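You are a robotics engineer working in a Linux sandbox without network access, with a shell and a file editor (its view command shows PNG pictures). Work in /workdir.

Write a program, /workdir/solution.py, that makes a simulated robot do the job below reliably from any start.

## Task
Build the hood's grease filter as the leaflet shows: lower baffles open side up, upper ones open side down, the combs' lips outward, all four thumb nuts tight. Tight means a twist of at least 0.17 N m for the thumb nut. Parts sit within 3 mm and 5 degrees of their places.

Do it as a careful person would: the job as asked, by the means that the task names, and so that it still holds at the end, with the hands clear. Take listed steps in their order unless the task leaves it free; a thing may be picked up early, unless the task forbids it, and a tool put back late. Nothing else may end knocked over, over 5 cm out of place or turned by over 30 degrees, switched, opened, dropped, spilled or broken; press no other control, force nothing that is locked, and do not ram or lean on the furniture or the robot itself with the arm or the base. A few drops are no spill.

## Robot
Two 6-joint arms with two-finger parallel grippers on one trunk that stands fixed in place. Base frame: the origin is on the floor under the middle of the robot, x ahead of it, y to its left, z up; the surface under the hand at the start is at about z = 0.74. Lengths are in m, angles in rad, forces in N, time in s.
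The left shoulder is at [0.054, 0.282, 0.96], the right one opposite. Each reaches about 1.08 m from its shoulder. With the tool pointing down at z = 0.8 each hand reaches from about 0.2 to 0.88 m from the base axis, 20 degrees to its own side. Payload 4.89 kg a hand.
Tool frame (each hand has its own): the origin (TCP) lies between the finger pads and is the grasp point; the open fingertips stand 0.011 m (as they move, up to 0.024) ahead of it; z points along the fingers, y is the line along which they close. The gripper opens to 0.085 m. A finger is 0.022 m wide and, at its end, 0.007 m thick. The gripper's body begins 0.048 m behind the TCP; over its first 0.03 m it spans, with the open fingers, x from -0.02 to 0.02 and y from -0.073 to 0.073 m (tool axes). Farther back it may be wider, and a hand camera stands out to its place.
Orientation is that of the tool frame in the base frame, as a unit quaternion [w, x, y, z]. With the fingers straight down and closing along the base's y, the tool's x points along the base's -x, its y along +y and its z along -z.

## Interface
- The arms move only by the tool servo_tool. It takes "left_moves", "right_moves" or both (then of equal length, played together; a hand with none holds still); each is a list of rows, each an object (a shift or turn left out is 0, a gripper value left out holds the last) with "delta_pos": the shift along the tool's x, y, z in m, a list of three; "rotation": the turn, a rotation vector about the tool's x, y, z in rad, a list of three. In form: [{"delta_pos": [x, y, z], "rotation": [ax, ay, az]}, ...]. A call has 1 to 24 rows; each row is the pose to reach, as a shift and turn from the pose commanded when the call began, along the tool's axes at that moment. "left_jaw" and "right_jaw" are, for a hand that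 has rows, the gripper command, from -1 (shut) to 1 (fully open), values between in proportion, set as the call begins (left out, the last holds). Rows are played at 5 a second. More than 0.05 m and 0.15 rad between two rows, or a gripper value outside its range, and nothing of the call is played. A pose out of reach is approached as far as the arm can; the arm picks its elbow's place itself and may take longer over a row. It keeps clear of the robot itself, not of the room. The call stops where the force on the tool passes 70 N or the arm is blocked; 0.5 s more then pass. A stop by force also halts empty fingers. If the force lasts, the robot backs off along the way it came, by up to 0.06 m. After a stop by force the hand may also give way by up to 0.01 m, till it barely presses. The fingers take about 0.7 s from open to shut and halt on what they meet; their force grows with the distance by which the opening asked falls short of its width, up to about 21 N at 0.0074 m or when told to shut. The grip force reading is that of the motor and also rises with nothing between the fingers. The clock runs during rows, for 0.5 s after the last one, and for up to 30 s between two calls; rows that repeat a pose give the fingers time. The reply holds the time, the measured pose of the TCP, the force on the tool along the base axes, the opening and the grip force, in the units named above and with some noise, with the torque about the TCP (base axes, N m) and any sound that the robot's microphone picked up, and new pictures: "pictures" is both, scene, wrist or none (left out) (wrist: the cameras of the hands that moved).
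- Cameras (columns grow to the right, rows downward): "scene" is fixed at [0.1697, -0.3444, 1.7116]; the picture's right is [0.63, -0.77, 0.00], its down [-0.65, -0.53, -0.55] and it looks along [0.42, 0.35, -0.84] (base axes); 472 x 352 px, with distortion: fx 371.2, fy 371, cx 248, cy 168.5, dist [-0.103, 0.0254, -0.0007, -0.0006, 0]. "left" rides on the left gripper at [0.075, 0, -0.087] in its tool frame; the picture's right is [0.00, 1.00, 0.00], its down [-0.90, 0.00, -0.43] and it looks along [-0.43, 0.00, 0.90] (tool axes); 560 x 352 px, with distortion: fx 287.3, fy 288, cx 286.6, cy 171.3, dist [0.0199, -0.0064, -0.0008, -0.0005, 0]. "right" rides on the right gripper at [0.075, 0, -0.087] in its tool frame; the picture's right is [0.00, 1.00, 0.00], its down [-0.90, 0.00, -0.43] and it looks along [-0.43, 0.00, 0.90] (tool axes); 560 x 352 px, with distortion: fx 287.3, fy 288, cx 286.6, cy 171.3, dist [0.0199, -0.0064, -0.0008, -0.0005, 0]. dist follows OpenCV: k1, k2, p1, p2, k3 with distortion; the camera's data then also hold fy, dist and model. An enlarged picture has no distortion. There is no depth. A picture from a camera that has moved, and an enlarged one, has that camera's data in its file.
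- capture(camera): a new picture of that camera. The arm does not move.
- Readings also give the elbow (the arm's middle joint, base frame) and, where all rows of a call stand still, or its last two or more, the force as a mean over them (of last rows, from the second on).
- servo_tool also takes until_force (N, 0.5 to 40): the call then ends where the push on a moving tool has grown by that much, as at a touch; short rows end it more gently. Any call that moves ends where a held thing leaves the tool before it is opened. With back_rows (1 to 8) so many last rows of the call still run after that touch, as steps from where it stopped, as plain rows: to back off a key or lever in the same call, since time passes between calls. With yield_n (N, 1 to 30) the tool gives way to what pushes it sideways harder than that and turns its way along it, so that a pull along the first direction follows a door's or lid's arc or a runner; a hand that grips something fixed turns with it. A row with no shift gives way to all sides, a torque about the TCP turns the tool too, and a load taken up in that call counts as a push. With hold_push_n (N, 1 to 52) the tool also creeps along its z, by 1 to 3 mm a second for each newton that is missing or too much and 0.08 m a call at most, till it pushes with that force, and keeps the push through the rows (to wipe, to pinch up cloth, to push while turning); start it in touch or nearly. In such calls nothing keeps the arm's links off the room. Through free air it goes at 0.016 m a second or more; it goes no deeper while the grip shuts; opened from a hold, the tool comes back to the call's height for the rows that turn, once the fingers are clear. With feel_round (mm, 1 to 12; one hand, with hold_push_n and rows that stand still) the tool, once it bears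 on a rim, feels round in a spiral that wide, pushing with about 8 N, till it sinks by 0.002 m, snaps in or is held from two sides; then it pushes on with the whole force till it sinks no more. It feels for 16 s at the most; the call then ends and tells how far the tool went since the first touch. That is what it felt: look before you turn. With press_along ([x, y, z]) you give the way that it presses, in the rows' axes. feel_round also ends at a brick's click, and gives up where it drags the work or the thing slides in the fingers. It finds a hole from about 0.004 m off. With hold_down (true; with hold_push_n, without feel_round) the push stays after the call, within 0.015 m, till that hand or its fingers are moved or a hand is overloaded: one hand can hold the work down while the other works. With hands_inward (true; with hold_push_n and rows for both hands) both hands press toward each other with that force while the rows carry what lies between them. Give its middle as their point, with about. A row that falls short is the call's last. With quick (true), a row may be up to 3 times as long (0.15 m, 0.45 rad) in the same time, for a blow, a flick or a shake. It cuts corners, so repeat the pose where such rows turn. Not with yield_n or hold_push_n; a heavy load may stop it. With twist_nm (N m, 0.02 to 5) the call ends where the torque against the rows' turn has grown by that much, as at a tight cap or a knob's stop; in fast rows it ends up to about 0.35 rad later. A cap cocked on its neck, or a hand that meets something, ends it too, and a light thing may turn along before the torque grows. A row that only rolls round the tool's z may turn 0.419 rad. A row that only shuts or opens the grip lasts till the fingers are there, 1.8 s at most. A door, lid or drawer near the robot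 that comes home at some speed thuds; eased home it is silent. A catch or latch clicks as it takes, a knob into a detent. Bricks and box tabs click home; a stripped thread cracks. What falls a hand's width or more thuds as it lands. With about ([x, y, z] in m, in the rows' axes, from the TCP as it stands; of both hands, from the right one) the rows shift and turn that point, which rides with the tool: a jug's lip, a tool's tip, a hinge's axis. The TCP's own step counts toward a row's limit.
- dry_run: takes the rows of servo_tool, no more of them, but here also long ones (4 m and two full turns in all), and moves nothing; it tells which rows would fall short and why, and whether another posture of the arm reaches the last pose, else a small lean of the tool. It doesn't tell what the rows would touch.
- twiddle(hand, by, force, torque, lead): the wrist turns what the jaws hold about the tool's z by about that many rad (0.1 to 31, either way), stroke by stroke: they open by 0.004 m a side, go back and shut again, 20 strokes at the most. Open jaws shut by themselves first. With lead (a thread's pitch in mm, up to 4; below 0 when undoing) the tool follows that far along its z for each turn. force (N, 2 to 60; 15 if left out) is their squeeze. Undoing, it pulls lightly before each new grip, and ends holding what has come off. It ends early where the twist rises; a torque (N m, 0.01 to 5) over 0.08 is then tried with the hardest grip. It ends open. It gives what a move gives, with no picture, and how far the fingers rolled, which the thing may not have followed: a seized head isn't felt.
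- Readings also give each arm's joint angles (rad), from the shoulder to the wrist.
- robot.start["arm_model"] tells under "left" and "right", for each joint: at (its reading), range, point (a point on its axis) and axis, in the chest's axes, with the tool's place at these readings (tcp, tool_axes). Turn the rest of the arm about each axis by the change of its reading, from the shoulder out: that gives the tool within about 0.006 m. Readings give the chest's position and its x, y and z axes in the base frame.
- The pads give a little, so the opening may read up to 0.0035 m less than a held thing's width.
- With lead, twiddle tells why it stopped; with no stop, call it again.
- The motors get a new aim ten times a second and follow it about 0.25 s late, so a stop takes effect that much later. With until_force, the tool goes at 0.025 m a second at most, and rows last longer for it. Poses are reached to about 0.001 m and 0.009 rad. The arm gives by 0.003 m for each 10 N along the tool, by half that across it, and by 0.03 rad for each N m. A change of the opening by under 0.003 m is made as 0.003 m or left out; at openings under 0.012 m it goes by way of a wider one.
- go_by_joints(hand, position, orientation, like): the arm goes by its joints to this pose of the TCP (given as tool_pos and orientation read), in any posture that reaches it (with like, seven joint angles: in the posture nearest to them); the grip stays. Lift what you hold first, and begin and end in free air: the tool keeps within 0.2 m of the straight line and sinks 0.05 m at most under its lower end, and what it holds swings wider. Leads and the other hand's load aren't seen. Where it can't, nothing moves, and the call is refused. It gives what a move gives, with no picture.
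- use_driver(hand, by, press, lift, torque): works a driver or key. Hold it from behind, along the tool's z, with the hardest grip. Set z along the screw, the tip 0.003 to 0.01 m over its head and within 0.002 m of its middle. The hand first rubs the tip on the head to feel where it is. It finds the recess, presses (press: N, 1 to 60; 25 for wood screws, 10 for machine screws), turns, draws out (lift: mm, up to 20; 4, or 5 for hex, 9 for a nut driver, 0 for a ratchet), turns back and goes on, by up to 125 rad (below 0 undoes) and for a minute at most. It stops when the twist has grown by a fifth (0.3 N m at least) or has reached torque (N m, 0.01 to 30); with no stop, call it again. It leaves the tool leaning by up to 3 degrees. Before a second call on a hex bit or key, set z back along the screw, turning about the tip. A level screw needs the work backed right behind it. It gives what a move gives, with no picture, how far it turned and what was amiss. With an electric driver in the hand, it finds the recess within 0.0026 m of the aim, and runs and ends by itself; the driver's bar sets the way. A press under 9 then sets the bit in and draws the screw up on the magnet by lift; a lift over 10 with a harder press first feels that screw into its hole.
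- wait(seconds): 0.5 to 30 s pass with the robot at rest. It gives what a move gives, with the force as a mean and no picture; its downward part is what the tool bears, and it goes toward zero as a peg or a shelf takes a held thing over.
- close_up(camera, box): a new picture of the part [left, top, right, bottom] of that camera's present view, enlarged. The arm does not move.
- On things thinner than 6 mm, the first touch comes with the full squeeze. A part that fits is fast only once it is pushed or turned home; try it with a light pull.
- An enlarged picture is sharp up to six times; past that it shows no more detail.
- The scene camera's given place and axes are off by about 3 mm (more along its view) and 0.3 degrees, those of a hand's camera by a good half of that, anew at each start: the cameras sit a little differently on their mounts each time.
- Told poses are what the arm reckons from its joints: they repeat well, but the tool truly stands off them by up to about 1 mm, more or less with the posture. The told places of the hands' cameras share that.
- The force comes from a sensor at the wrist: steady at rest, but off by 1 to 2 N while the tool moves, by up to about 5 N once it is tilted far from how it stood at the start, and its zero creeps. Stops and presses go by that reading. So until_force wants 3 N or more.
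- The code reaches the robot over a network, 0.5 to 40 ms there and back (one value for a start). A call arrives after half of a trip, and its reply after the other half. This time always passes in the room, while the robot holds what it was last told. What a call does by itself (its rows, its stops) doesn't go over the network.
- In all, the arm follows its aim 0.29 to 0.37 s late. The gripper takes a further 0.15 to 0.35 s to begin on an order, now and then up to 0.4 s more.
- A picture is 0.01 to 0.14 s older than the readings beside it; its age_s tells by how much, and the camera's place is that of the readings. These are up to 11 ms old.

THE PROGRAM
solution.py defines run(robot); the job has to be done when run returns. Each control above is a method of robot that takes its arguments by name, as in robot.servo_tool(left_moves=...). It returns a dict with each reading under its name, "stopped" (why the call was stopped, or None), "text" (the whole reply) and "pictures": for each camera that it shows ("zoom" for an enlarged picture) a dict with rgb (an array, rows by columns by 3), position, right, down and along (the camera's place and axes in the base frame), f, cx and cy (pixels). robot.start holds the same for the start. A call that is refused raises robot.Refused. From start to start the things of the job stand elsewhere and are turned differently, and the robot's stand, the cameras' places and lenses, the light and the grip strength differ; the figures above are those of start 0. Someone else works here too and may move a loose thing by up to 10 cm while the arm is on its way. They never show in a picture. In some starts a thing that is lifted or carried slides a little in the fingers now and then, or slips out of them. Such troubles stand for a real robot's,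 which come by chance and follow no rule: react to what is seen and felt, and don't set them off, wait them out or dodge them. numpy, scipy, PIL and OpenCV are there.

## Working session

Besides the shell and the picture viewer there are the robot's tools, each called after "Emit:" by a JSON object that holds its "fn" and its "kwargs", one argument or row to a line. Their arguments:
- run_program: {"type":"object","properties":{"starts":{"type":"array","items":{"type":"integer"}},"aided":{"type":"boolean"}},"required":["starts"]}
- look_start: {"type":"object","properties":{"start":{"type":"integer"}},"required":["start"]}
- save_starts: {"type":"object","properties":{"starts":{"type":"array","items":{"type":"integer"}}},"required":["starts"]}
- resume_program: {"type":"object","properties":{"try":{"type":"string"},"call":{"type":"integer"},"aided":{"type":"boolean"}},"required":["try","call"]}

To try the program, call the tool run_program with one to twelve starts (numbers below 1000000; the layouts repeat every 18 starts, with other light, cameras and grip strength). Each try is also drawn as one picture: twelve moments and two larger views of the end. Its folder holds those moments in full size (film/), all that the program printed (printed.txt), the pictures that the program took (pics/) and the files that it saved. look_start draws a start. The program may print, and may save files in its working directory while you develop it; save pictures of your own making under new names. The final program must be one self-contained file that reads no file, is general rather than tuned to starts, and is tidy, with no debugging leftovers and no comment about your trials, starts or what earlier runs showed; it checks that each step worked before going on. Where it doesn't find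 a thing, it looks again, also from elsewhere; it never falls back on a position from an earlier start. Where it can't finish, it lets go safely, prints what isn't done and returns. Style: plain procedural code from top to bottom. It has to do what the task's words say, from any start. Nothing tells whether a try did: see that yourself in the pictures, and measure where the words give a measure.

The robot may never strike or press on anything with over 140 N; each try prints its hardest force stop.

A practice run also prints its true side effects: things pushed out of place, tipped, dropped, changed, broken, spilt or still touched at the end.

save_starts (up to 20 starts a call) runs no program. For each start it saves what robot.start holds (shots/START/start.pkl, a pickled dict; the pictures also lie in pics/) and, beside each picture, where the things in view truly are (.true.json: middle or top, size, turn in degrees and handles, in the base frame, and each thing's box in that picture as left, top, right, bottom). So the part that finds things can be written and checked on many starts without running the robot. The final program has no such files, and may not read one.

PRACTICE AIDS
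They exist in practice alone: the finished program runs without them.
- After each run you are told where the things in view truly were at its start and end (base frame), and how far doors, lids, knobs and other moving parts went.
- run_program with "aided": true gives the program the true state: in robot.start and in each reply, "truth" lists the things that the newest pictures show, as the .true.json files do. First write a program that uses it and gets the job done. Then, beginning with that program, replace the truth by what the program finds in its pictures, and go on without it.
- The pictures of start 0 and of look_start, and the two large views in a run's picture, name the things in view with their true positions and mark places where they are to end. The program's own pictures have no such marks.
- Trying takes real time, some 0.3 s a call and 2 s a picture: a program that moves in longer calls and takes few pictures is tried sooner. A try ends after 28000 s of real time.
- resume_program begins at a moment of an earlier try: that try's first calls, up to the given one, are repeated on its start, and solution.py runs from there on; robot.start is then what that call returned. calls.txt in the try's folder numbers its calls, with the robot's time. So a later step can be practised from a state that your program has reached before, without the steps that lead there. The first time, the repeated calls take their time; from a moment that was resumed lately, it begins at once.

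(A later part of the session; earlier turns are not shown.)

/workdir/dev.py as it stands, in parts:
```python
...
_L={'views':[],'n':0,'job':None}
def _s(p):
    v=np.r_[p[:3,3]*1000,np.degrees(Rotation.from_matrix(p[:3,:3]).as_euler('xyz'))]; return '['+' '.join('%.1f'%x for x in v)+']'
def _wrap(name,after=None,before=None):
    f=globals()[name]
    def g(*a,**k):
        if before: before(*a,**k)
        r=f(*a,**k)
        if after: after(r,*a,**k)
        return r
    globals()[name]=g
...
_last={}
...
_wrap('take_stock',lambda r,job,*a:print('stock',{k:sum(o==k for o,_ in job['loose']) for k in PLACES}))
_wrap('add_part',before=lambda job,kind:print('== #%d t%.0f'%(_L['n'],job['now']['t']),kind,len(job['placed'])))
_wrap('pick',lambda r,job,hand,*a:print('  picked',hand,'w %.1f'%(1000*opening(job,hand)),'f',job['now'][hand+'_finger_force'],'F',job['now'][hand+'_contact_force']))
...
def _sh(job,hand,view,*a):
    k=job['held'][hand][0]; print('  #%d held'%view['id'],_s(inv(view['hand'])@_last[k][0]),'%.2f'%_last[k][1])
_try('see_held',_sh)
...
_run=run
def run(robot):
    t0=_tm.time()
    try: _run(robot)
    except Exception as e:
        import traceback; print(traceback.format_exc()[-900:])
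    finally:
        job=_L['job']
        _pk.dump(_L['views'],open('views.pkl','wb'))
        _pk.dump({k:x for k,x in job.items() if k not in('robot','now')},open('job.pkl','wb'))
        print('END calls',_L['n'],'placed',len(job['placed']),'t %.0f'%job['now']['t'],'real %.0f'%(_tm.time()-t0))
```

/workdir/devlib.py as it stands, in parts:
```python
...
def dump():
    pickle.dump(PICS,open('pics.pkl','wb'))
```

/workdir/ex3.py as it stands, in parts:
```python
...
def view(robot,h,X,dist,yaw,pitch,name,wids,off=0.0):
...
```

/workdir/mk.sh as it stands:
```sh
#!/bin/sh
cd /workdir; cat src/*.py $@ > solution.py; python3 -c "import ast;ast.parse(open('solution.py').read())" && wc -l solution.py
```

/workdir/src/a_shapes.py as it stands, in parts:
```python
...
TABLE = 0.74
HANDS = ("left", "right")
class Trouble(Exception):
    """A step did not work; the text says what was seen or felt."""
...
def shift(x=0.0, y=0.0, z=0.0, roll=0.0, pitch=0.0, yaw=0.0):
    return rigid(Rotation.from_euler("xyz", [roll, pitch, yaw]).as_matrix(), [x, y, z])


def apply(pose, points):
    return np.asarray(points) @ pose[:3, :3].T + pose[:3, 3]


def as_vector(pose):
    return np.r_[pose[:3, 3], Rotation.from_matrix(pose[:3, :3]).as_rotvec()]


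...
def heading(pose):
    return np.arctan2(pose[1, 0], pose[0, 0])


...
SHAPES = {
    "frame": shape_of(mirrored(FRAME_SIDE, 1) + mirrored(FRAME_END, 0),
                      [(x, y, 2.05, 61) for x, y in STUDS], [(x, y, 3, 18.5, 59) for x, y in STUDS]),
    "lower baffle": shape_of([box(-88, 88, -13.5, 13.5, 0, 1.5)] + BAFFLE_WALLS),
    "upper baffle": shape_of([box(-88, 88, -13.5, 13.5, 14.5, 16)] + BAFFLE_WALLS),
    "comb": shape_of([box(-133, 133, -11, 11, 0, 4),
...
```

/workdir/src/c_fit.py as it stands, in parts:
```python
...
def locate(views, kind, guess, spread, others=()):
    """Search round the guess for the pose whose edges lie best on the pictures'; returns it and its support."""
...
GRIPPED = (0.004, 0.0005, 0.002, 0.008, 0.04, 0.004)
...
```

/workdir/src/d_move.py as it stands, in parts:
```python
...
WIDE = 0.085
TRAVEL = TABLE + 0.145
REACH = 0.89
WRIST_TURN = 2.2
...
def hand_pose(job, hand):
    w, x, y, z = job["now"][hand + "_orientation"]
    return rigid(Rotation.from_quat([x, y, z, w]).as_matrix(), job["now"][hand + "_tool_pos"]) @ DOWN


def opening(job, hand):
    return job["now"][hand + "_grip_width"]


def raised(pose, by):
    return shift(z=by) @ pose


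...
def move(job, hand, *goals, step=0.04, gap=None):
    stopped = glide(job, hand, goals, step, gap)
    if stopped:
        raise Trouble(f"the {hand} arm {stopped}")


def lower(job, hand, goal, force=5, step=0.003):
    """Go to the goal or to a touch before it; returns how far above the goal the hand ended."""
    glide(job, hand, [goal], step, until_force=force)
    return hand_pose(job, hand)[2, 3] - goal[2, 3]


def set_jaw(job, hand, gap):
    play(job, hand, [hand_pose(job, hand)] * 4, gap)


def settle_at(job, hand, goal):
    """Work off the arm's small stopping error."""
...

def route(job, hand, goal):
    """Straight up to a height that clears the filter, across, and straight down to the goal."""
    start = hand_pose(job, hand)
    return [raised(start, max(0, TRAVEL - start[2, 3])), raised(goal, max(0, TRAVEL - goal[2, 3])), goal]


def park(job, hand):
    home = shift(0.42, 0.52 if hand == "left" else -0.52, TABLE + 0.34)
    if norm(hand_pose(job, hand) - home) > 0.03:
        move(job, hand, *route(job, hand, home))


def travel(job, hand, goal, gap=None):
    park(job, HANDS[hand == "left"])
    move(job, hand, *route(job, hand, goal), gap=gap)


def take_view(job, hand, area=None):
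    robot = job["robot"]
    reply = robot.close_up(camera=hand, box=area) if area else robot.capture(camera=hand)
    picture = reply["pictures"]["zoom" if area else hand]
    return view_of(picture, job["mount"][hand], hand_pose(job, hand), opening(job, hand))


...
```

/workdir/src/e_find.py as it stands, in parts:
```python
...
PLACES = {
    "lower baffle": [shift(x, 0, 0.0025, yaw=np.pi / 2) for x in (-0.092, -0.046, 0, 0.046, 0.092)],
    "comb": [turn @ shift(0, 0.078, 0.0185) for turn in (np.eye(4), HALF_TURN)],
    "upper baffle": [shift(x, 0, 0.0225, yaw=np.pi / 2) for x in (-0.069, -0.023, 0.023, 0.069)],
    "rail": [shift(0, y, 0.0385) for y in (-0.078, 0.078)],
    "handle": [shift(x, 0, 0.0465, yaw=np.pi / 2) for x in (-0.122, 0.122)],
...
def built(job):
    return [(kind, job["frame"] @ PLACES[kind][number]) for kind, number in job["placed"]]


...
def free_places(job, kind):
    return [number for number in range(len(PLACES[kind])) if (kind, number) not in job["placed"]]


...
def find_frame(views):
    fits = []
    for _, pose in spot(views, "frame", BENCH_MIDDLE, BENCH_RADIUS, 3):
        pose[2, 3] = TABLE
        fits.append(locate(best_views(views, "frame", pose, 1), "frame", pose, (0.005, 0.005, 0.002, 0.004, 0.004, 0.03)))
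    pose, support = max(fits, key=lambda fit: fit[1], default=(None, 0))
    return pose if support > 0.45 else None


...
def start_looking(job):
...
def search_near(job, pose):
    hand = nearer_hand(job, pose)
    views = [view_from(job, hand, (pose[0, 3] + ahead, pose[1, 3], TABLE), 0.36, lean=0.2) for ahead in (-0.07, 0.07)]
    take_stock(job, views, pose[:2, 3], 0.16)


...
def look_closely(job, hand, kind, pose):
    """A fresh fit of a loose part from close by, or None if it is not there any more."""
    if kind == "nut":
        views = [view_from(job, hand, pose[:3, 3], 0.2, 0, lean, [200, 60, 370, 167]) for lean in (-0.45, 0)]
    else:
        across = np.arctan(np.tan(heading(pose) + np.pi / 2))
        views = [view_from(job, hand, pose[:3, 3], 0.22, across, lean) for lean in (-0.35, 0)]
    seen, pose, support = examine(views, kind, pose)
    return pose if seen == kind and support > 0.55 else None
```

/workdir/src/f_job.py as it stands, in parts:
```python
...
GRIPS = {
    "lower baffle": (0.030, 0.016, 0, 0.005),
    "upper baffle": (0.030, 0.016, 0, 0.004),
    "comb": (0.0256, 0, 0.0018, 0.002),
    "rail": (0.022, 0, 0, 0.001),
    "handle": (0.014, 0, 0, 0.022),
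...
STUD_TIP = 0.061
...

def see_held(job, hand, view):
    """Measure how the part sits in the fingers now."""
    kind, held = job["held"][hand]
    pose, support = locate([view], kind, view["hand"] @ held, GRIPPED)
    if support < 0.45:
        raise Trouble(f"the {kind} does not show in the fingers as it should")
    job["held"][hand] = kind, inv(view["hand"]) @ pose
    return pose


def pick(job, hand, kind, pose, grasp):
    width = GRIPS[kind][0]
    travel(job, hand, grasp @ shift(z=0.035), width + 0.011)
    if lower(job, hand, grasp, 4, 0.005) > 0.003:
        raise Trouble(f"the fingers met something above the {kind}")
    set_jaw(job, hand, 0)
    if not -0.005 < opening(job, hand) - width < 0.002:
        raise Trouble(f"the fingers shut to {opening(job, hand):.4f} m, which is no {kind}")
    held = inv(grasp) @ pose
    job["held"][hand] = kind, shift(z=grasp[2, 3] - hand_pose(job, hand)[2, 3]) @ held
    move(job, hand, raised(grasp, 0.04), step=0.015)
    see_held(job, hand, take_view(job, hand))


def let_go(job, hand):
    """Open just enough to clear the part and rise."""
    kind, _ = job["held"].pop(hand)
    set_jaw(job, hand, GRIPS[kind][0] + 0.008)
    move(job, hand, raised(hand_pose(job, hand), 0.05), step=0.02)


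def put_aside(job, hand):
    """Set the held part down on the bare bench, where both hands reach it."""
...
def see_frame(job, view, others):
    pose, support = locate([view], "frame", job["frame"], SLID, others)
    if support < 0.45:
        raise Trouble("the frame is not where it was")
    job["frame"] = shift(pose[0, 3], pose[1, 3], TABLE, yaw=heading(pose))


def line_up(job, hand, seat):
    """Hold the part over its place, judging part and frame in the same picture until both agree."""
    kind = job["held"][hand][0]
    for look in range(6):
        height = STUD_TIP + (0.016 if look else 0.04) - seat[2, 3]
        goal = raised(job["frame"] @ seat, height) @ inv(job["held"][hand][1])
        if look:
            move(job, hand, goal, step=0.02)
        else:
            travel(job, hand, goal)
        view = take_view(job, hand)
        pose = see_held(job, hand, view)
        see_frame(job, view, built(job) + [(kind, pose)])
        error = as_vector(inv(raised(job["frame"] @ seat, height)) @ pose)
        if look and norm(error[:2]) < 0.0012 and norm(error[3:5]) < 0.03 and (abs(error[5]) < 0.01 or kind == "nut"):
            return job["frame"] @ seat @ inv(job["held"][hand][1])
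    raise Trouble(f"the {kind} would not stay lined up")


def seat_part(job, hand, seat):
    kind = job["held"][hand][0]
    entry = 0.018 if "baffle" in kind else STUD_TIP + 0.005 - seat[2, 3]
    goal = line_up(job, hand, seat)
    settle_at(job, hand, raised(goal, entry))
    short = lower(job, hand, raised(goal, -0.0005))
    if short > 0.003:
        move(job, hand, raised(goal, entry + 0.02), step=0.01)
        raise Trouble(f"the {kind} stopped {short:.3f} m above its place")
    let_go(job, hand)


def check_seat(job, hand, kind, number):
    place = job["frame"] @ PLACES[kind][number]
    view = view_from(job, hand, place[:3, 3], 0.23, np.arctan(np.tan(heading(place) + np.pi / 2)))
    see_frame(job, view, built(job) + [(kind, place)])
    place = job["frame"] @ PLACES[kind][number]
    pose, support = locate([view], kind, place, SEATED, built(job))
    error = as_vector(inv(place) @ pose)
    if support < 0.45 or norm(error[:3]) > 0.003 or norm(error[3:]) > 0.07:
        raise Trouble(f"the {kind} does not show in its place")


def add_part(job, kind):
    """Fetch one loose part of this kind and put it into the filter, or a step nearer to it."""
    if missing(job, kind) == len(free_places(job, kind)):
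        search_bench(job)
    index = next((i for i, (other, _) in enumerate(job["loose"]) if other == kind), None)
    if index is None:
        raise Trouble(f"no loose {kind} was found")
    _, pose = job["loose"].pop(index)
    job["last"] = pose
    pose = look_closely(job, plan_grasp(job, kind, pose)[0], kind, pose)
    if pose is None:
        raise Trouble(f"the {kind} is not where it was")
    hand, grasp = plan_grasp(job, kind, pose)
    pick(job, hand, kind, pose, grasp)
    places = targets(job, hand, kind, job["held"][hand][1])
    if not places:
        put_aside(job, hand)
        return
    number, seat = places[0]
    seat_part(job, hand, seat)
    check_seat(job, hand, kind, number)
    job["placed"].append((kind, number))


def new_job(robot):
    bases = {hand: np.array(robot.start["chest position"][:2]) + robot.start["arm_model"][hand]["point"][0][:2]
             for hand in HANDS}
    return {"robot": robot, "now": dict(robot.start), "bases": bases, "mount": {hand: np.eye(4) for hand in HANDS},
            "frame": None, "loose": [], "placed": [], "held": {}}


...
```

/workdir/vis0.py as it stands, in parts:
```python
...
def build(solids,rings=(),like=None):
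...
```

View /workdir/pics/m.png

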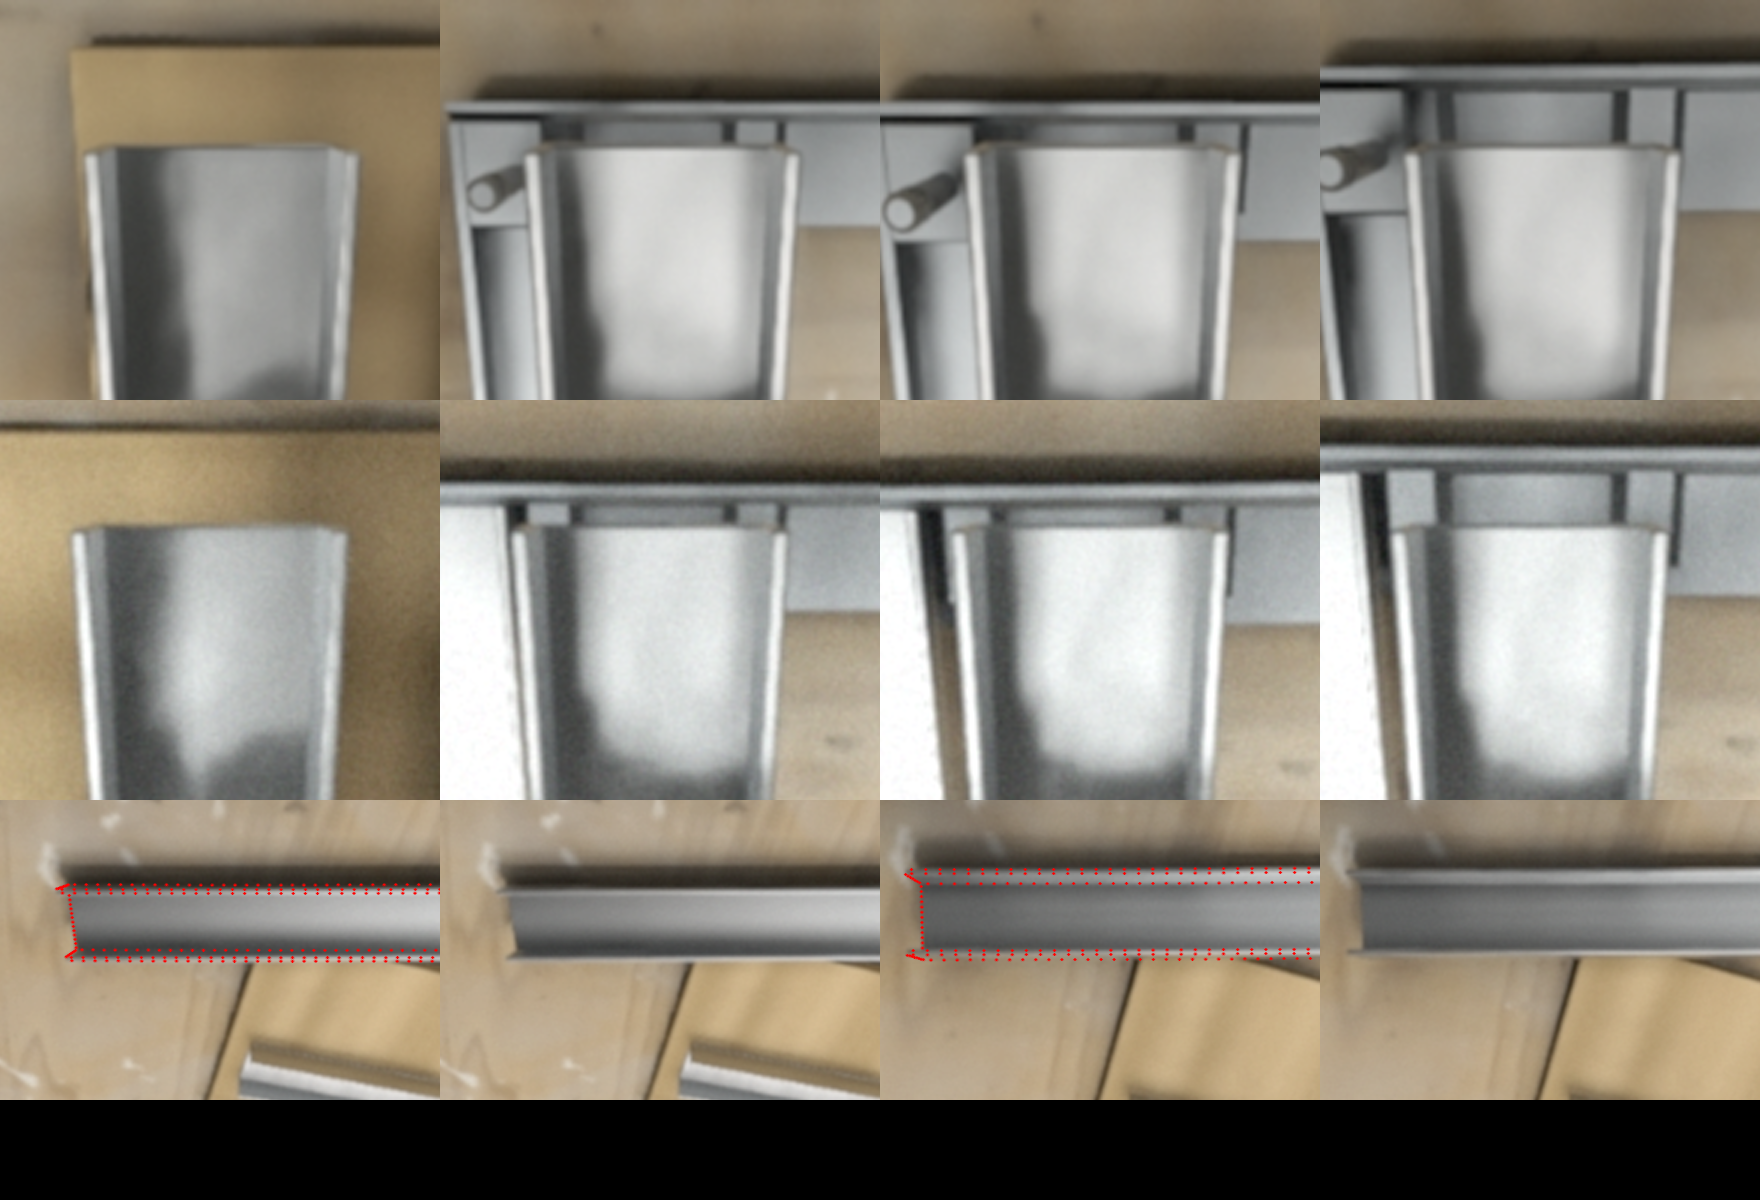

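```bash
cd /workdir && python3 - <<'E'
s=open('src/d_move.py').read()
s=s.replace('''TRAVEL = TABLE + 0.145
''','')
a=s.index('def route'); b=s.index('def park')
s=s[:a]+'''def route(job, hand, goal):
    """Straight up till the fingers and what they hold clear the filter, across, and straight down to the goal."""
    start = hand_pose(job, hand)
    height = TABLE + 0.14
    if hand in job["held"]:
        kind, held = job["held"][hand]
        tallest = 0.085 if any(other == "handle" for other, _ in job["placed"]) else 0.061
        height = TABLE + tallest + 0.02 - apply(held, SHAPES[kind]["points"])[:, 2].min()
    if norm(goal[:2, 3] - start[:2, 3]) < 0.02 and abs(heading(goal) - heading(start)) < 0.1:
        return [goal] if goal[2, 3] > start[2, 3] - 0.005 else [raised(goal, start[2, 3] - goal[2, 3]), goal]
    return [raised(start, max(0, height - start[2, 3])), raised(goal, max(0, height - goal[2, 3])), goal]


'''+s[b:]
open('src/d_move.py','w').write(s)

s=open('src/e_find.py').read()
s=s.replace("support > 0.55 else None","support > 0.45 else None")
open('src/e_find.py','w').write(s)

s=open('src/f_job.py').read()
a=s.index('def see_held'); b=s.index('def pick')
s=s[:a]+'''def see_held(job, hand, views, spread=GRIPPED):
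    """Measure how the part sits in the fingers: it stays put in the views while its background shifts."""
    kind, held = job["held"][hand]
    views = [dict(view, camera=inv(view["hand"]) @ view["camera"], hand=np.eye(4)) for view in views]
    held, support = locate(views, kind, held, spread)
    if support < 0.45:
        raise Trouble(f"the {kind} does not show in the fingers as it should")
    job["held"][hand] = kind, held
    return held


'''+s[b:]
s=s.replace("see_held(job, hand, take_view(job, hand))","see_held(job, hand, [take_view(job, hand)], (0.0005,) + GRIPPED[1:])")
a=s.index('def line_up'); b=s.index('def check_seat')
s=s[:a]+'''def line_up(job, hand, seat):
    """Hold the part over its place and judge part and frame in the same pictures; returns the hand's goal."""
    for _ in range(4):
        kind, before = job["held"][hand]
        over = raised(job["frame"] @ seat, STUD_TIP + 0.02 - seat[2, 3]) @ inv(before)
        views = []
        for aside in (0.012, 0):
            travel(job, hand, over @ shift(aside))
            views.append(take_view(job, hand))
        held = see_held(job, hand, views)
        see_frame(job, views[1], built(job) + [(kind, views[1]["hand"] @ held)])
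        goal = job["frame"] @ seat @ inv(held)
        if norm(goal[:2, 3] - over[:2, 3]) < 0.003 and norm(as_vector(inv(before) @ held)[3:5]) < 0.04:
            return goal
    raise Trouble(f"the {kind} would not stay lined up")


def seat_part(job, hand, seat):
    kind = job["held"][hand][0]
    entry = 0.02 if "baffle" in kind else STUD_TIP + 0.005 - seat[2, 3]
    for _ in range(2):
        goal = line_up(job, hand, seat)
        move(job, hand, raised(goal, STUD_TIP + 0.012 - seat[2, 3]), raised(goal, entry), step=0.015)
        settle_at(job, hand, raised(goal, entry))
        short = lower(job, hand, raised(goal, -0.0005))
        if short < 0.0025:
            let_go(job, hand)
            return
        move(job, hand, raised(goal, STUD_TIP + 0.02 - seat[2, 3]), step=0.01)
    raise Trouble(f"the {kind} stopped {short:.3f} m above its place")


'''+s[b:]
s=s.replace('''    job["last"] = pose
''','''    job["lost"] = kind, pose
''')
s=s.replace('''    seat_part(job, hand, seat)
    check_seat(job, hand, kind, number)
    job["placed"].append((kind, number))
''','''    seat_part(job, hand, seat)
    job["lost"] = kind, job["frame"] @ seat
    check_seat(job, hand, kind, number)
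    job["placed"].append((kind, number))


def recover(job):
    """After a trouble: empty the hands, then look for the part that was being handled."""
    for hand in HANDS:
        if hand in job["held"]:
            kind, held = job["held"][hand]
            if opening(job, hand) > GRIPS[kind][0] - 0.005:
                put_aside(job, hand)
            else:
                job["lost"] = kind, hand_pose(job, hand) @ job["held"].pop(hand)[1]
        if hand_pose(job, hand)[2, 3] < TABLE + 0.14:
            set_jaw(job, hand, opening(job, hand) + 0.008)
            move(job, hand, raised(hand_pose(job, hand), 0.05), step=0.02)
    search_near(job, job["lost"][1])
''')
a=s.index('def run(')
s=s[:a]+'''def build(job):
    troubles = 0
    for kind in list(PLACES)[:5]:
        while free_places(job, kind):
            try:
                add_part(job, kind)
            except Trouble as trouble:
                print("Trouble:", trouble)
                troubles += 1
                if troubles > 3:
                    return
                recover(job)


def run(robot):
    job = new_job(robot)
    start_looking(job)
    build(job)
'''
s=s.replace('''    kind, held = job["held"][hand]
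    points = np.vstack([apply(pose, SHAPES[other]''','''    kind, held = job["held"][hand]
    points = np.vstack([apply(pose, SHAPES[other]''')
open('src/f_job.py','w').write(s)

s=open('dev.py').read()
s=s.replace("_L={","_log=open('log.txt','w'); _print=print\ndef print(*a):\n    _print(*a,file=_log,flush=True)\n    if str(a[0]).startswith(('Trouble','END','Traceback','Not','The')): _print(' '.join(map(str,a))[-300:])\n_L={")
s=s.replace("""    k=job['held'][hand][0]; print('  #%d held'%view['id'],_s(inv(view['hand'])@_last[k][0]),'%.2f'%_last[k][1])""","""    k=job['held'][hand][0]; print('  #%d held'%view[-1]['id'],_s(_last[k][0]),'%.2f'%_last[k][1])""")
s=s.replace("""_wrap('add_part',before=lambda job,kind:print('== #%d t%.0f'%(_L['n'],job['now']['t']),kind,len(job['placed'])))""","""_ST={}
def _ap(job,kind):
    print('== #%d t%.0f'%(_L['n'],job['now']['t']),kind,len(job['placed']))
    _ST[_L['n']]=_pk.dumps({k:x for k,x in job.items() if k not in('robot','now')})
_wrap('add_part',before=_ap)""")
s=s.replace("""        _pk.dump({k:x for k,x in job.items() if k not in('robot','now')},open('job.pkl','wb'))""","""        _ST[_L['n']]=_pk.dumps({k:x for k,x in job.items() if k not in('robot','now')}); _pk.dump(_ST,open('states.pkl','wb'))""")
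open('dev.py','w').write(s)
E
./mk.sh dev.py
```

```text
1046 solution.py
```

Emit:
{"fn": "run_program", "kwargs": {
  "starts": [0,16,14,3]
}}

```text
start 0: the program ran to its end; ended at 676 s after 380 calls; force stops 0; side effects: gf rail1 is still touched; picture: runs/012_start0/film.png
truly, at the start (base frame, m): grease filter frame middle [0.66, 0.13, 0.771], turned -90.0 degrees; baffle middle [0.616, 0.637, 0.753], turned -131.0 degrees; baffle middle [0.654, 0.517, 0.756], turned -87.0 degrees; baffle middle [0.657, 0.457, 0.756], turned -87.0 degrees; baffle middle [0.66, 0.397, 0.756], turned -87.0 degrees; baffle middle [0.663, 0.338, 0.756], turned -87.0 degrees; baffle middle [0.665, -0.117, 0.756], turned 90.0 degrees; baffle middle [0.665, -0.179, 0.756], turned 90.0 degrees; baffle middle [0.665, -0.241, 0.756], turned 90.0 degrees; baffle middle [0.665, -0.303, 0.756], turned 90.0 degrees; spacer comb middle [0.79, 0.464, 0.766], turned 93.0 degrees; clamp rail middle [0.807, 0.131, 0.76], turned -90.0 degrees; filter handle middle [0.665, -0.362, 0.767], turned 0.0 degrees; spacer comb middle [0.851, 0.467, 0.766], turned -87.0 degrees; clamp rail middle [0.863, 0.131, 0.76], turned -90.0 degrees; filter handle middle [0.665, -0.416, 0.767], turned 0.0 degrees
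truly, at the end (base frame, m): grease filter frame middle [0.66, 0.129, 0.771], turned -90.0 degrees; baffle middle [0.659, 0.082, 0.751], turned -90.0 degrees; baffle middle [0.659, 0.221, 0.751], turned -90.0 degrees; baffle middle [0.659, 0.174, 0.751], turned -90.0 degrees; baffle middle [0.659, 0.128, 0.751], turned -90.0 degrees; baffle middle [0.659, 0.036, 0.751], turned -90.0 degrees; baffle middle [0.661, 0.15, 0.771], turned 90.0 degrees; baffle middle [0.661, 0.058, 0.771], turned 90.0 degrees; baffle middle [0.66, 0.104, 0.771], turned 90.0 degrees; baffle middle [0.661, 0.196, 0.771], turned 90.0 degrees; spacer comb middle [0.58, 0.128, 0.769], turned 90.0 degrees; clamp rail middle [0.807, 0.131, 0.76], turned -90.0 degrees; filter handle middle [0.665, -0.362, 0.767], turned 0.0 degrees; spacer comb middle [0.741, 0.128, 0.769], turned -90.0 degrees; clamp rail middle [0.738, 0.131, 0.829], turned 90.0 degrees; filter handle middle [0.665, -0.416, 0.767], turned 0.0 degrees
Trouble: the frame is not where it was
Trouble: the frame is not where it was
Trouble: the frame is not where it was
Trouble: the frame is not where it was
END calls 380 placed 11 t 676 real 518

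start 16: the program ran to its end; ended at 653 s after 372 calls; force stops 0; side effects: gf rail1 is still touched; picture: runs/012_start16/film.png
truly, at the start (base frame, m): grease filter frame middle [0.601, 0.135, 0.771], turned -86.0 degrees; baffle middle [0.515, 0.599, 0.753], turned 106.0 degrees; baffle middle [0.615, 0.506, 0.756], turned -90.0 degrees; baffle middle [0.615, 0.446, 0.756], turned -90.0 degrees; baffle middle [0.615, 0.386, 0.756], turned -90.0 degrees; baffle middle [0.615, 0.326, 0.756], turned -90.0 degrees; baffle middle [0.606, -0.117, 0.756], turned 92.0 degrees; baffle middle [0.607, -0.178, 0.756], turned 92.0 degrees; baffle middle [0.609, -0.24, 0.756], turned 92.0 degrees; baffle middle [0.611, -0.302, 0.756], turned 92.0 degrees; spacer comb middle [0.744, 0.508, 0.766], turned -87.0 degrees; clamp rail middle [0.757, 0.131, 0.76], turned -90.0 degrees; filter handle middle [0.612, -0.361, 0.767], turned 2.0 degrees; spacer comb middle [0.81, 0.446, 0.766], turned -90.0 degrees; clamp rail middle [0.813, 0.131, 0.76], turned -90.0 degrees; filter handle middle [0.631, -0.456, 0.759], turned -177.0 degrees
truly, at the end (base frame, m): grease filter frame middle [0.601, 0.135, 0.771], turned -86.0 degrees; baffle middle [0.594, 0.227, 0.751], turned 94.0 degrees; baffle middle [0.597, 0.18, 0.751], turned -86.0 degrees; baffle middle [0.606, 0.043, 0.751], turned -86.0 degrees; baffle middle [0.6, 0.134, 0.751], turned -86.0 degrees; baffle middle [0.604, 0.089, 0.751], turned -86.0 degrees; baffle middle [0.603, 0.111, 0.771], turned 94.0 degrees; baffle middle [0.596, 0.204, 0.771], turned 94.0 degrees; baffle middle [0.605, 0.065, 0.771], turned 94.0 degrees; baffle middle [0.599, 0.157, 0.771], turned 94.0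 degrees; spacer comb middle [0.521, 0.129, 0.769], turned 94.0 degrees; clamp rail middle [0.757, 0.131, 0.76], turned -90.0 degrees; filter handle middle [0.612, -0.361, 0.767], turned 2.0 degrees; spacer comb middle [0.681, 0.14, 0.769], turned -86.0 degrees; clamp rail middle [0.678, 0.14, 0.828], turned -86.0 degrees; filter handle middle [0.631, -0.456, 0.759], turned -177.0 degrees
Trouble: the fingers met something above the lower baffle
Trouble: the frame is not where it was
Trouble: the frame is not where it was
Trouble: the frame is not where it was
END calls 372 placed 11 t 653 real 514

start 14: the program ran to its end; ended at 709 s after 404 calls; force stops 0; side effects: gf rail0 is still touched; picture: runs/012_start14/film.png
truly, at the start (base frame, m): grease filter frame middle [0.71, 0.18, 0.771], turned -90.0 degrees; baffle middle [0.715, 0.701, 0.752], turned -130.0 degrees; baffle middle [0.715, 0.556, 0.756], turned -90.0 degrees; baffle middle [0.715, 0.496, 0.756], turned -90.0 degrees; baffle middle [0.715, 0.436, 0.756], turned -90.0 degrees; baffle middle [0.715, 0.376, 0.756], turned -90.0 degrees; baffle middle [0.715, -0.067, 0.756], turned 90.0 degrees; baffle middle [0.715, -0.129, 0.756], turned 90.0 degrees; baffle middle [0.715, -0.191, 0.756], turned 90.0 degrees; baffle middle [0.715, -0.253, 0.756], turned 90.0 degrees; spacer comb middle [0.848, 0.496, 0.766], turned 90.0 degrees; clamp rail middle [0.857, 0.181, 0.76], turned -90.0 degrees; filter handle middle [0.715, -0.312, 0.767], turned 0.0 degrees; spacer comb middle [0.91, 0.496, 0.766], turned -90.0 degrees; clamp rail middle [0.913, 0.181, 0.76], turned -90.0 degrees; filter handle middle [0.725, -0.409, 0.759], turned -180.0 degrees
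truly, at the end (base frame, m): grease filter frame middle [0.71, 0.179, 0.771], turned -90.0 degrees; baffle middle [0.71, 0.224, 0.751], turned -90.0 degrees; baffle middle [0.71, 0.086, 0.751], turned -90.0 degrees; baffle middle [0.709, 0.271, 0.751], turned -90.0 degrees; baffle middle [0.709, 0.178, 0.751], turned -90.0 degrees; baffle middle [0.71, 0.132, 0.751], turned -90.0 degrees; baffle middle [0.71, 0.2, 0.771], turned 90.0 degrees; baffle middle [0.709, 0.154, 0.771], turned 90.0 degrees; baffle middle [0.709, 0.109, 0.771], turned 90.0 degrees; baffle middle [0.71, 0.248, 0.771], turned 90.0 degrees; spacer comb middle [0.63, 0.178, 0.769], turned 90.0 degrees; clamp rail middle [0.789, 0.178, 0.827], turned -90.0 degrees; filter handle middle [0.715, -0.312, 0.767], turned 0.0 degrees; spacer comb middle [0.79, 0.178, 0.769], turned -90.0 degrees; clamp rail middle [0.913, 0.181, 0.76], turned -90.0 degrees; thumb nut middle [0.635, -0.005, 0.756], turned 180.0 degrees
Trouble: the frame is not where it was
Trouble: the frame is not where it was
Trouble: the frame is not where it was
Trouble: the frame is not where it was
END calls 404 placed 11 t 709 real 544

start 3: the program ran to its end; ended at 646 s after 376 calls; force stops 0; side effects: gf rail0 is still touched; picture: runs/012_start3/film.png
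truly, at the start (base frame, m): grease filter frame middle [0.58, 0.084, 0.771], turned -8.0 degrees; baffle middle [0.577, 0.599, 0.748], turned 130.0 degrees; baffle middle [0.665, 0.456, 0.756], turned -90.0 degrees; baffle middle [0.648, 0.393, 0.756], turned 84.0 degrees; baffle middle [0.665, 0.336, 0.756], turned -90.0 degrees; baffle middle [0.639, 0.268, 0.756], turned 85.0 degrees; baffle middle [0.665, -0.167, 0.756], turned 90.0 degrees; baffle middle [0.665, -0.229, 0.756], turned 90.0 degrees; baffle middle [0.665, -0.291, 0.756], turned 90.0 degrees; baffle middle [0.665, -0.353, 0.756], turned 90.0 degrees; spacer comb middle [0.798, 0.396, 0.766], turned 90.0 degrees; clamp rail middle [0.807, 0.081, 0.76], turned -90.0 degrees; filter handle middle [0.665, -0.412, 0.767], turned 0.0 degrees; spacer comb middle [0.86, 0.396, 0.766], turned -90.0 degrees; clamp rail middle [0.863, 0.081, 0.76], turned -90.0 degrees; filter handle middle [0.557, -0.469, 0.766], turned -175.0 degrees
truly, at the end (base frame, m): grease filter frame middle [0.58, 0.084, 0.771], turned -8.0 degrees; baffle middle [0.535, 0.09, 0.751], turned 172.0 degrees; baffle middle [0.58, 0.084, 0.751], turned -8.0 degrees; baffle middle [0.626, 0.078, 0.751], turned 172.0 degrees; baffle middle [0.672, 0.071, 0.751], turned -8.0 degrees; baffle middle [0.489, 0.096, 0.751], turned 172.0 degrees; baffle middle [0.649, 0.074, 0.771], turned 172.0 degrees; baffle middle [0.558, 0.088, 0.771], turned 172.0 degrees; baffle middle [0.603, 0.081, 0.771], turned 172.0 degrees; baffle middle [0.511, 0.093, 0.771], turned 172.0 degrees; spacer comb middle [0.591, 0.163, 0.769], turned -8.0 degrees; clamp rail middle [0.59, 0.162, 0.829], turned -8.0 degrees; filter handle middle [0.665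, -0.412, 0.767], turned 0.0 degrees; spacer comb middle [0.569, 0.005, 0.769], turned 172.0 degrees; clamp rail middle [0.863, 0.081, 0.76], turned -90.0 degrees; filter handle middle [0.557, -0.469, 0.766], turned -175.0 degrees
Trouble: the right arm stopped in row 4 (right hand): the held thing left the tool; the commanded pose is now the measured one
Trouble: the right arm stopped in row 4 (right hand): the held thing left the tool; the commanded pose is now the measured one
Trouble: the frame is not where it was
Trouble: the frame is not where it was
END calls 376 placed 11 t 646 real 516
```

```bash
cd /workdir && grep -v '^~' runs/012_start3/log.txt | cut -c1-130 | sed -n '1,3p;48,200p'; grep -B8 -A12 'met something' runs/012_start16/log.txt | cut -c1-140
```

```text
cal left True mount [0.8 1.3 -5.1 -0.1 -0.1 -0.1] frame [579.5 84.1 739.4 0.0 0.0 172.1]
cal right True mount [0.0 -0.3 -0.6 0.0 0.3 0.0] frame [580.5 84.6 740.8 -0.0 0.0 172.1]
stock {'lower baffle': 5, 'comb': 2, 'upper baffle': 4, 'rail': 2, 'handle': 2, 'nut': 4}
  picked left w 30.0 f 24.7 F [-0.1, -0.5, 0.2]
  #148 held [17.0 0.7 -30.6 0.2 0.1 -179.9] 0.76
  #148 frame [579.4 84.2 739.9 -0.0 0.0 172.1] 0.79
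  #154 lower short 0.4 F [-0.2, -0.5, 0.1]
  #158 frame [579.8 84.2 739.7 0.0 -0.0 172.1] 0.77
  seat lower baffle 4 [0.6 0.4 -0.4 -0.1 -0.2 0.1] 0.71
== #158 t292 comb 5
    #162 examine comb -> comb [799.9 395.9 755.1 0.2 0.1 90.0] 0.82
  #164 lower short 0.5 F [-0.9, -0.2, 1.0]
  #167 held [0.2 -0.7 -26.9 -0.1 -0.3 -0.3] 0.78
  picked left w 25.6 f 24.4 F [-0.8, -0.1, -0.6]
  #171 held [0.3 -1.6 -27.2 -0.0 -0.3 -0.4] 0.71
  #171 frame [579.7 84.7 740.0 -0.0 -0.0 172.1] 0.80
  #177 lower short 0.1 F [-0.3, 0.1, 0.4]
  #181 frame [580.0 84.1 739.8 0.0 0.0 172.2] 0.69
  seat comb 1 [-0.6 0.0 -0.3 -0.2 -0.1 -0.1] 0.70
== #181 t331 comb 6
    #185 examine comb -> comb [857.9 395.8 755.1 0.4 -0.0 -89.9] 0.75
  #187 lower short -0.1 F [-0.6, 0.1, 0.8]
  #190 held [0.9 2.3 -25.6 0.3 0.4 179.8] 0.83
  picked left w 25.6 f 25.1 F [0.2, 0.2, -0.3]
  #194 held [0.9 1.5 -26.4 0.2 0.5 179.9] 0.75
  #194 frame [581.5 85.9 740.0 -0.0 0.0 172.2] 0.56
  #198 held [1.1 1.8 -26.0 0.1 0.5 179.9] 0.74
  #198 frame [579.4 83.7 740.0 0.0 -0.0 172.1] 0.71
  #202 held [1.0 1.7 -26.2 0.1 0.5 179.9] 0.76
  #202 frame [579.3 83.8 740.0 -0.0 -0.0 172.0] 0.65
  #208 lower short -0.2 F [0.1, 0.9, 0.8]
  #212 frame [579.5 84.0 739.7 -0.0 0.0 172.1] 0.78
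  seat comb 0 [1.0 0.5 -0.2 0.1 0.1 -0.2] 0.80
== #212 t375 upper baffle 7
    #217 examine upper baffle -> upper baffle [665.4 -166.6 748.6 -0.7 -0.4 -0.2] 0.77
  #219 lower short -0.4 F [0.0, 0.3, 0.1]
  #222 held [17.1 -0.4 -30.1 -0.6 2.0 0.1] 0.85
  picked right w 30.0 f 24.7 F [-0.7, 0.1, -0.9]
  #226 held [17.5 -0.6 -29.1 -0.6 -1.2 0.3] 0.70
  #226 frame [580.4 85.0 740.2 -0.0 -0.0 172.1] 0.65
  #230 held [17.5 -0.8 -28.8 -0.6 -1.8 0.3] 0.88
  #230 frame [580.4 84.8 740.1 -0.0 -0.0 172.1] 0.66
  #236 lower short 1.0 F [-0.8, -0.2, 1.6]
  #240 frame [581.0 84.7 740.2 -0.0 0.0 172.0] 0.82
  seat upper baffle 0 [0.6 0.0 0.8 -0.2 -0.0 -0.1] 0.72
== #240 t419 upper baffle 8
    #244 examine upper baffle -> upper baffle [665.5 -228.4 748.2 -0.7 -0.2 -0.1] 0.83
  #246 lower short -0.3 F [-0.9, -0.3, -0.3]
  #249 held [16.5 0.0 -30.0 -0.7 0.7 -0.1] 0.95
  picked right w 30.0 f 24.8 F [-0.3, 0.4, -0.9]
   #250 t437 STOP stopped in row 4 (right hand): the held thing left the tool; the commanded pose is now the measured one
Trouble: the right arm stopped in row 4 (right hand): the held thing left the tool; the commanded pose is now the measured one
    #256 examine lower baffle -> upper baffle [652.0 -212.8 745.6 -7.5 -1.6 -1.8] 0.93
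stock {'lower baffle': 0, 'comb': 0, 'upper baffle': 3, 'rail': 2, 'handle': 2, 'nut': 4}
== #256 t445 upper baffle 8
    #260 examine upper baffle -> upper baffle [665.3 -290.6 748.6 -1.1 -0.2 -0.1] 0.77
  #262 lower short 0.1 F [-0.3, 0.3, 0.4]
  #265 held [16.5 0.1 -30.4 -1.1 0.6 -0.1] 0.95
  picked right w 30.0 f 25.3 F [-0.4, 0.0, -0.8]
  #269 held [16.1 -0.9 -29.6 -0.9 -0.3 0.1] 0.80
  #269 frame [579.8 84.7 740.7 0.0 -0.0 172.2] 0.68
  #275 lower short 0.7 F [0.0, -0.3, 1.7]
  #279 frame [580.8 84.6 740.1 -0.0 0.0 172.0] 0.83
  seat upper baffle 1 [0.2 -0.8 0.4 -0.2 -0.0 0.1] 0.89
== #279 t483 upper baffle 9
    #283 examine upper baffle -> upper baffle [665.3 -352.5 748.2 -1.1 -0.0 -0.0] 0.77
  #285 lower short 0.8 F [-0.7, -0.3, -0.2]
   #287 t500 STOP stopped in row 4 (right hand): the held thing left the tool; the commanded pose is now the measured one
Trouble: the right arm stopped in row 4 (right hand): the held thing left the tool; the commanded pose is now the measured one
    #293 examine lower baffle -> upper baffle [663.7 -357.5 754.4 -18.7 0.7 0.2] 0.79
stock {'lower baffle': 0, 'comb': 0, 'upper baffle': 2, 'rail': 2, 'handle': 2, 'nut': 4}
== #293 t506 upper baffle 9
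    #297 examine upper baffle -> upper baffle [651.5 -210.0 748.3 -0.4 0.2 -2.0] 0.85
  #299 lower short 0.4 F [-0.5, -0.2, 0.1]
  #302 held [16.8 0.3 -30.4 -0.5 0.3 0.0] 0.95
  picked right w 30.0 f 25.1 F [0.0, -0.6, -0.4]
  #306 held [16.1 -0.8 -28.9 -0.2 -0.9 0.2] 0.87
  #306 frame [579.8 84.9 739.9 -0.0 -0.0 172.0] 0.61
  #312 lower short 0.9 F [-0.7, 0.0, 1.6]
  #316 frame [581.4 84.3 740.1 -0.0 0.0 172.0] 0.82
  seat upper baffle 2 [-0.4 -1.3 0.7 -0.4 0.1 -0.3] 0.88
== #316 t543 upper baffle 10
    #320 examine upper baffle -> upper baffle [663.9 -352.7 748.4 1.0 -0.5 0.4] 0.79
  #322 lower short 0.3 F [0.1, 0.2, -0.3]
  #325 held [17.3 0.1 -31.0 0.9 1.5 -0.2] 0.90
  picked right w 30.0 f 24.7 F [-0.3, -0.3, -1.0]
  #329 held [16.9 -0.6 -29.4 1.1 0.0 -0.1] 0.80
  #329 frame [580.4 84.6 740.5 -0.0 0.0 172.0] 0.70
  #335 lower short 0.6 F [-0.7, -0.3, 1.7]
  #339 frame [580.4 84.7 740.6 -0.0 0.0 172.0] 0.75
  seat upper baffle 3 [0.7 -0.4 0.7 -0.2 -0.1 -0.0] 0.91
== #339 t580 rail 11
    #344 examine rail -> rail [806.9 80.6 754.5 2.0 -0.0 90.0] 0.86
  #346 lower short 0.3 F [0.0, -0.3, 0.1]
  #349 held [0.0 -0.2 -28.0 2.0 0.5 180.0] 0.95
  picked left w 22.1 f 24.9 F [-0.9, -0.1, -0.9]
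  #353 held [-0.0 -0.2 -28.0 2.0 -0.1 180.0] 0.76
  #353 frame [580.4 84.7 740.0 0.0 0.0 172.0] 0.00
Trouble: the frame is not where it was
  #355 lower short 0.1 F [-0.1, 0.2, -0.8]
  aside [361.0 31.0 740.0 0.0 0.0 90.0]
stock {'lower baffle': 0, 'comb': 0, 'upper baffle': 0, 'rail': 2, 'handle': 2, 'nut': 4}
== #363 t625 rail 11
    #367 examine rail -> rail [361.3 31.0 738.8 1.4 0.0 90.2] 0.78
  #369 lower short -0.1 F [-0.6, 0.0, 0.4]
  #372 held [0.0 -0.1 -27.7 1.4 0.9 -179.9] 0.92
  picked left w 22.1 f 24.3 F [-0.6, 0.3, -1.1]
  #376 held [-0.1 -0.3 -28.4 1.4 -0.7 -179.9] 0.82
  #376 frame [580.4 84.7 740.0 0.0 0.0 172.0] 0.00
Trouble: the frame is not where it was
END calls 376 placed 11 t 646 real 516
~   #11 examine nut -> nut [636.4 -352.9 753.7 -0.7 86.7 90.7] 0.49
~   #11 examine nut -> nut [977.3 -14.5 741.6 -0.6 46.7 90.0] 0.39
~   #22 examine nut -> nut [751.8 500.3 757.3 179.1 87.6 -179.1] 0.47
stock {'lower baffle': 5, 'comb': 2, 'upper baffle': 4, 'rail': 2, 'handle': 2, 'nut': 4}
== #43 t74 lower baffle 0
    #48 examine lower baffle -> lower baffle [515.5 595.3 746.1 -23.5 -1.7 16.7] 0.56
   #50 t122 STOP stopped in row 7 (left hand): the force on the tool changed by as much as was asked; the commanded pose now lies on the row
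  #50 lower short 14.7 F [0.7, 0.3, 1.5]
Trouble: the fingers met something above the lower baffle
    #56 examine lower baffle -> lower baffle [542.6 653.1 746.0 3.1 3.3 13.8] 0.62
stock {'lower baffle': 5, 'comb': 2, 'upper baffle': 4, 'rail': 2, 'handle': 2, 'nut': 4}
== #56 t130 lower baffle 0
    #60 examine lower baffle -> lower baffle [615.3 445.5 747.2 -0.5 -0.1 0.0] 0.68
  #62 lower short -0.4 F [0.1, 0.5, 0.2]
  #65 held [17.2 0.0 -30.5 -0.4 0.2 -0.1] 0.75
  picked left w 30.0 f 38.0 F [0.0, 0.6, -0.7]
  #69 held [17.4 -0.1 -30.3 -0.5 -0.2 -0.1] 0.72
  #69 frame [601.0 135.3 740.2 -0.0 0.0 94.0] 0.70
  #75 lower short 0.2 F [0.4, 0.2, -0.5]
  #79 frame [601.0 135.1 740.0 -0.0 0.0 94.0] 0.68
  seat lower baffle 0 [0.3 0.4 -0.5 0.1 -0.0 -0.1] 0.62
```

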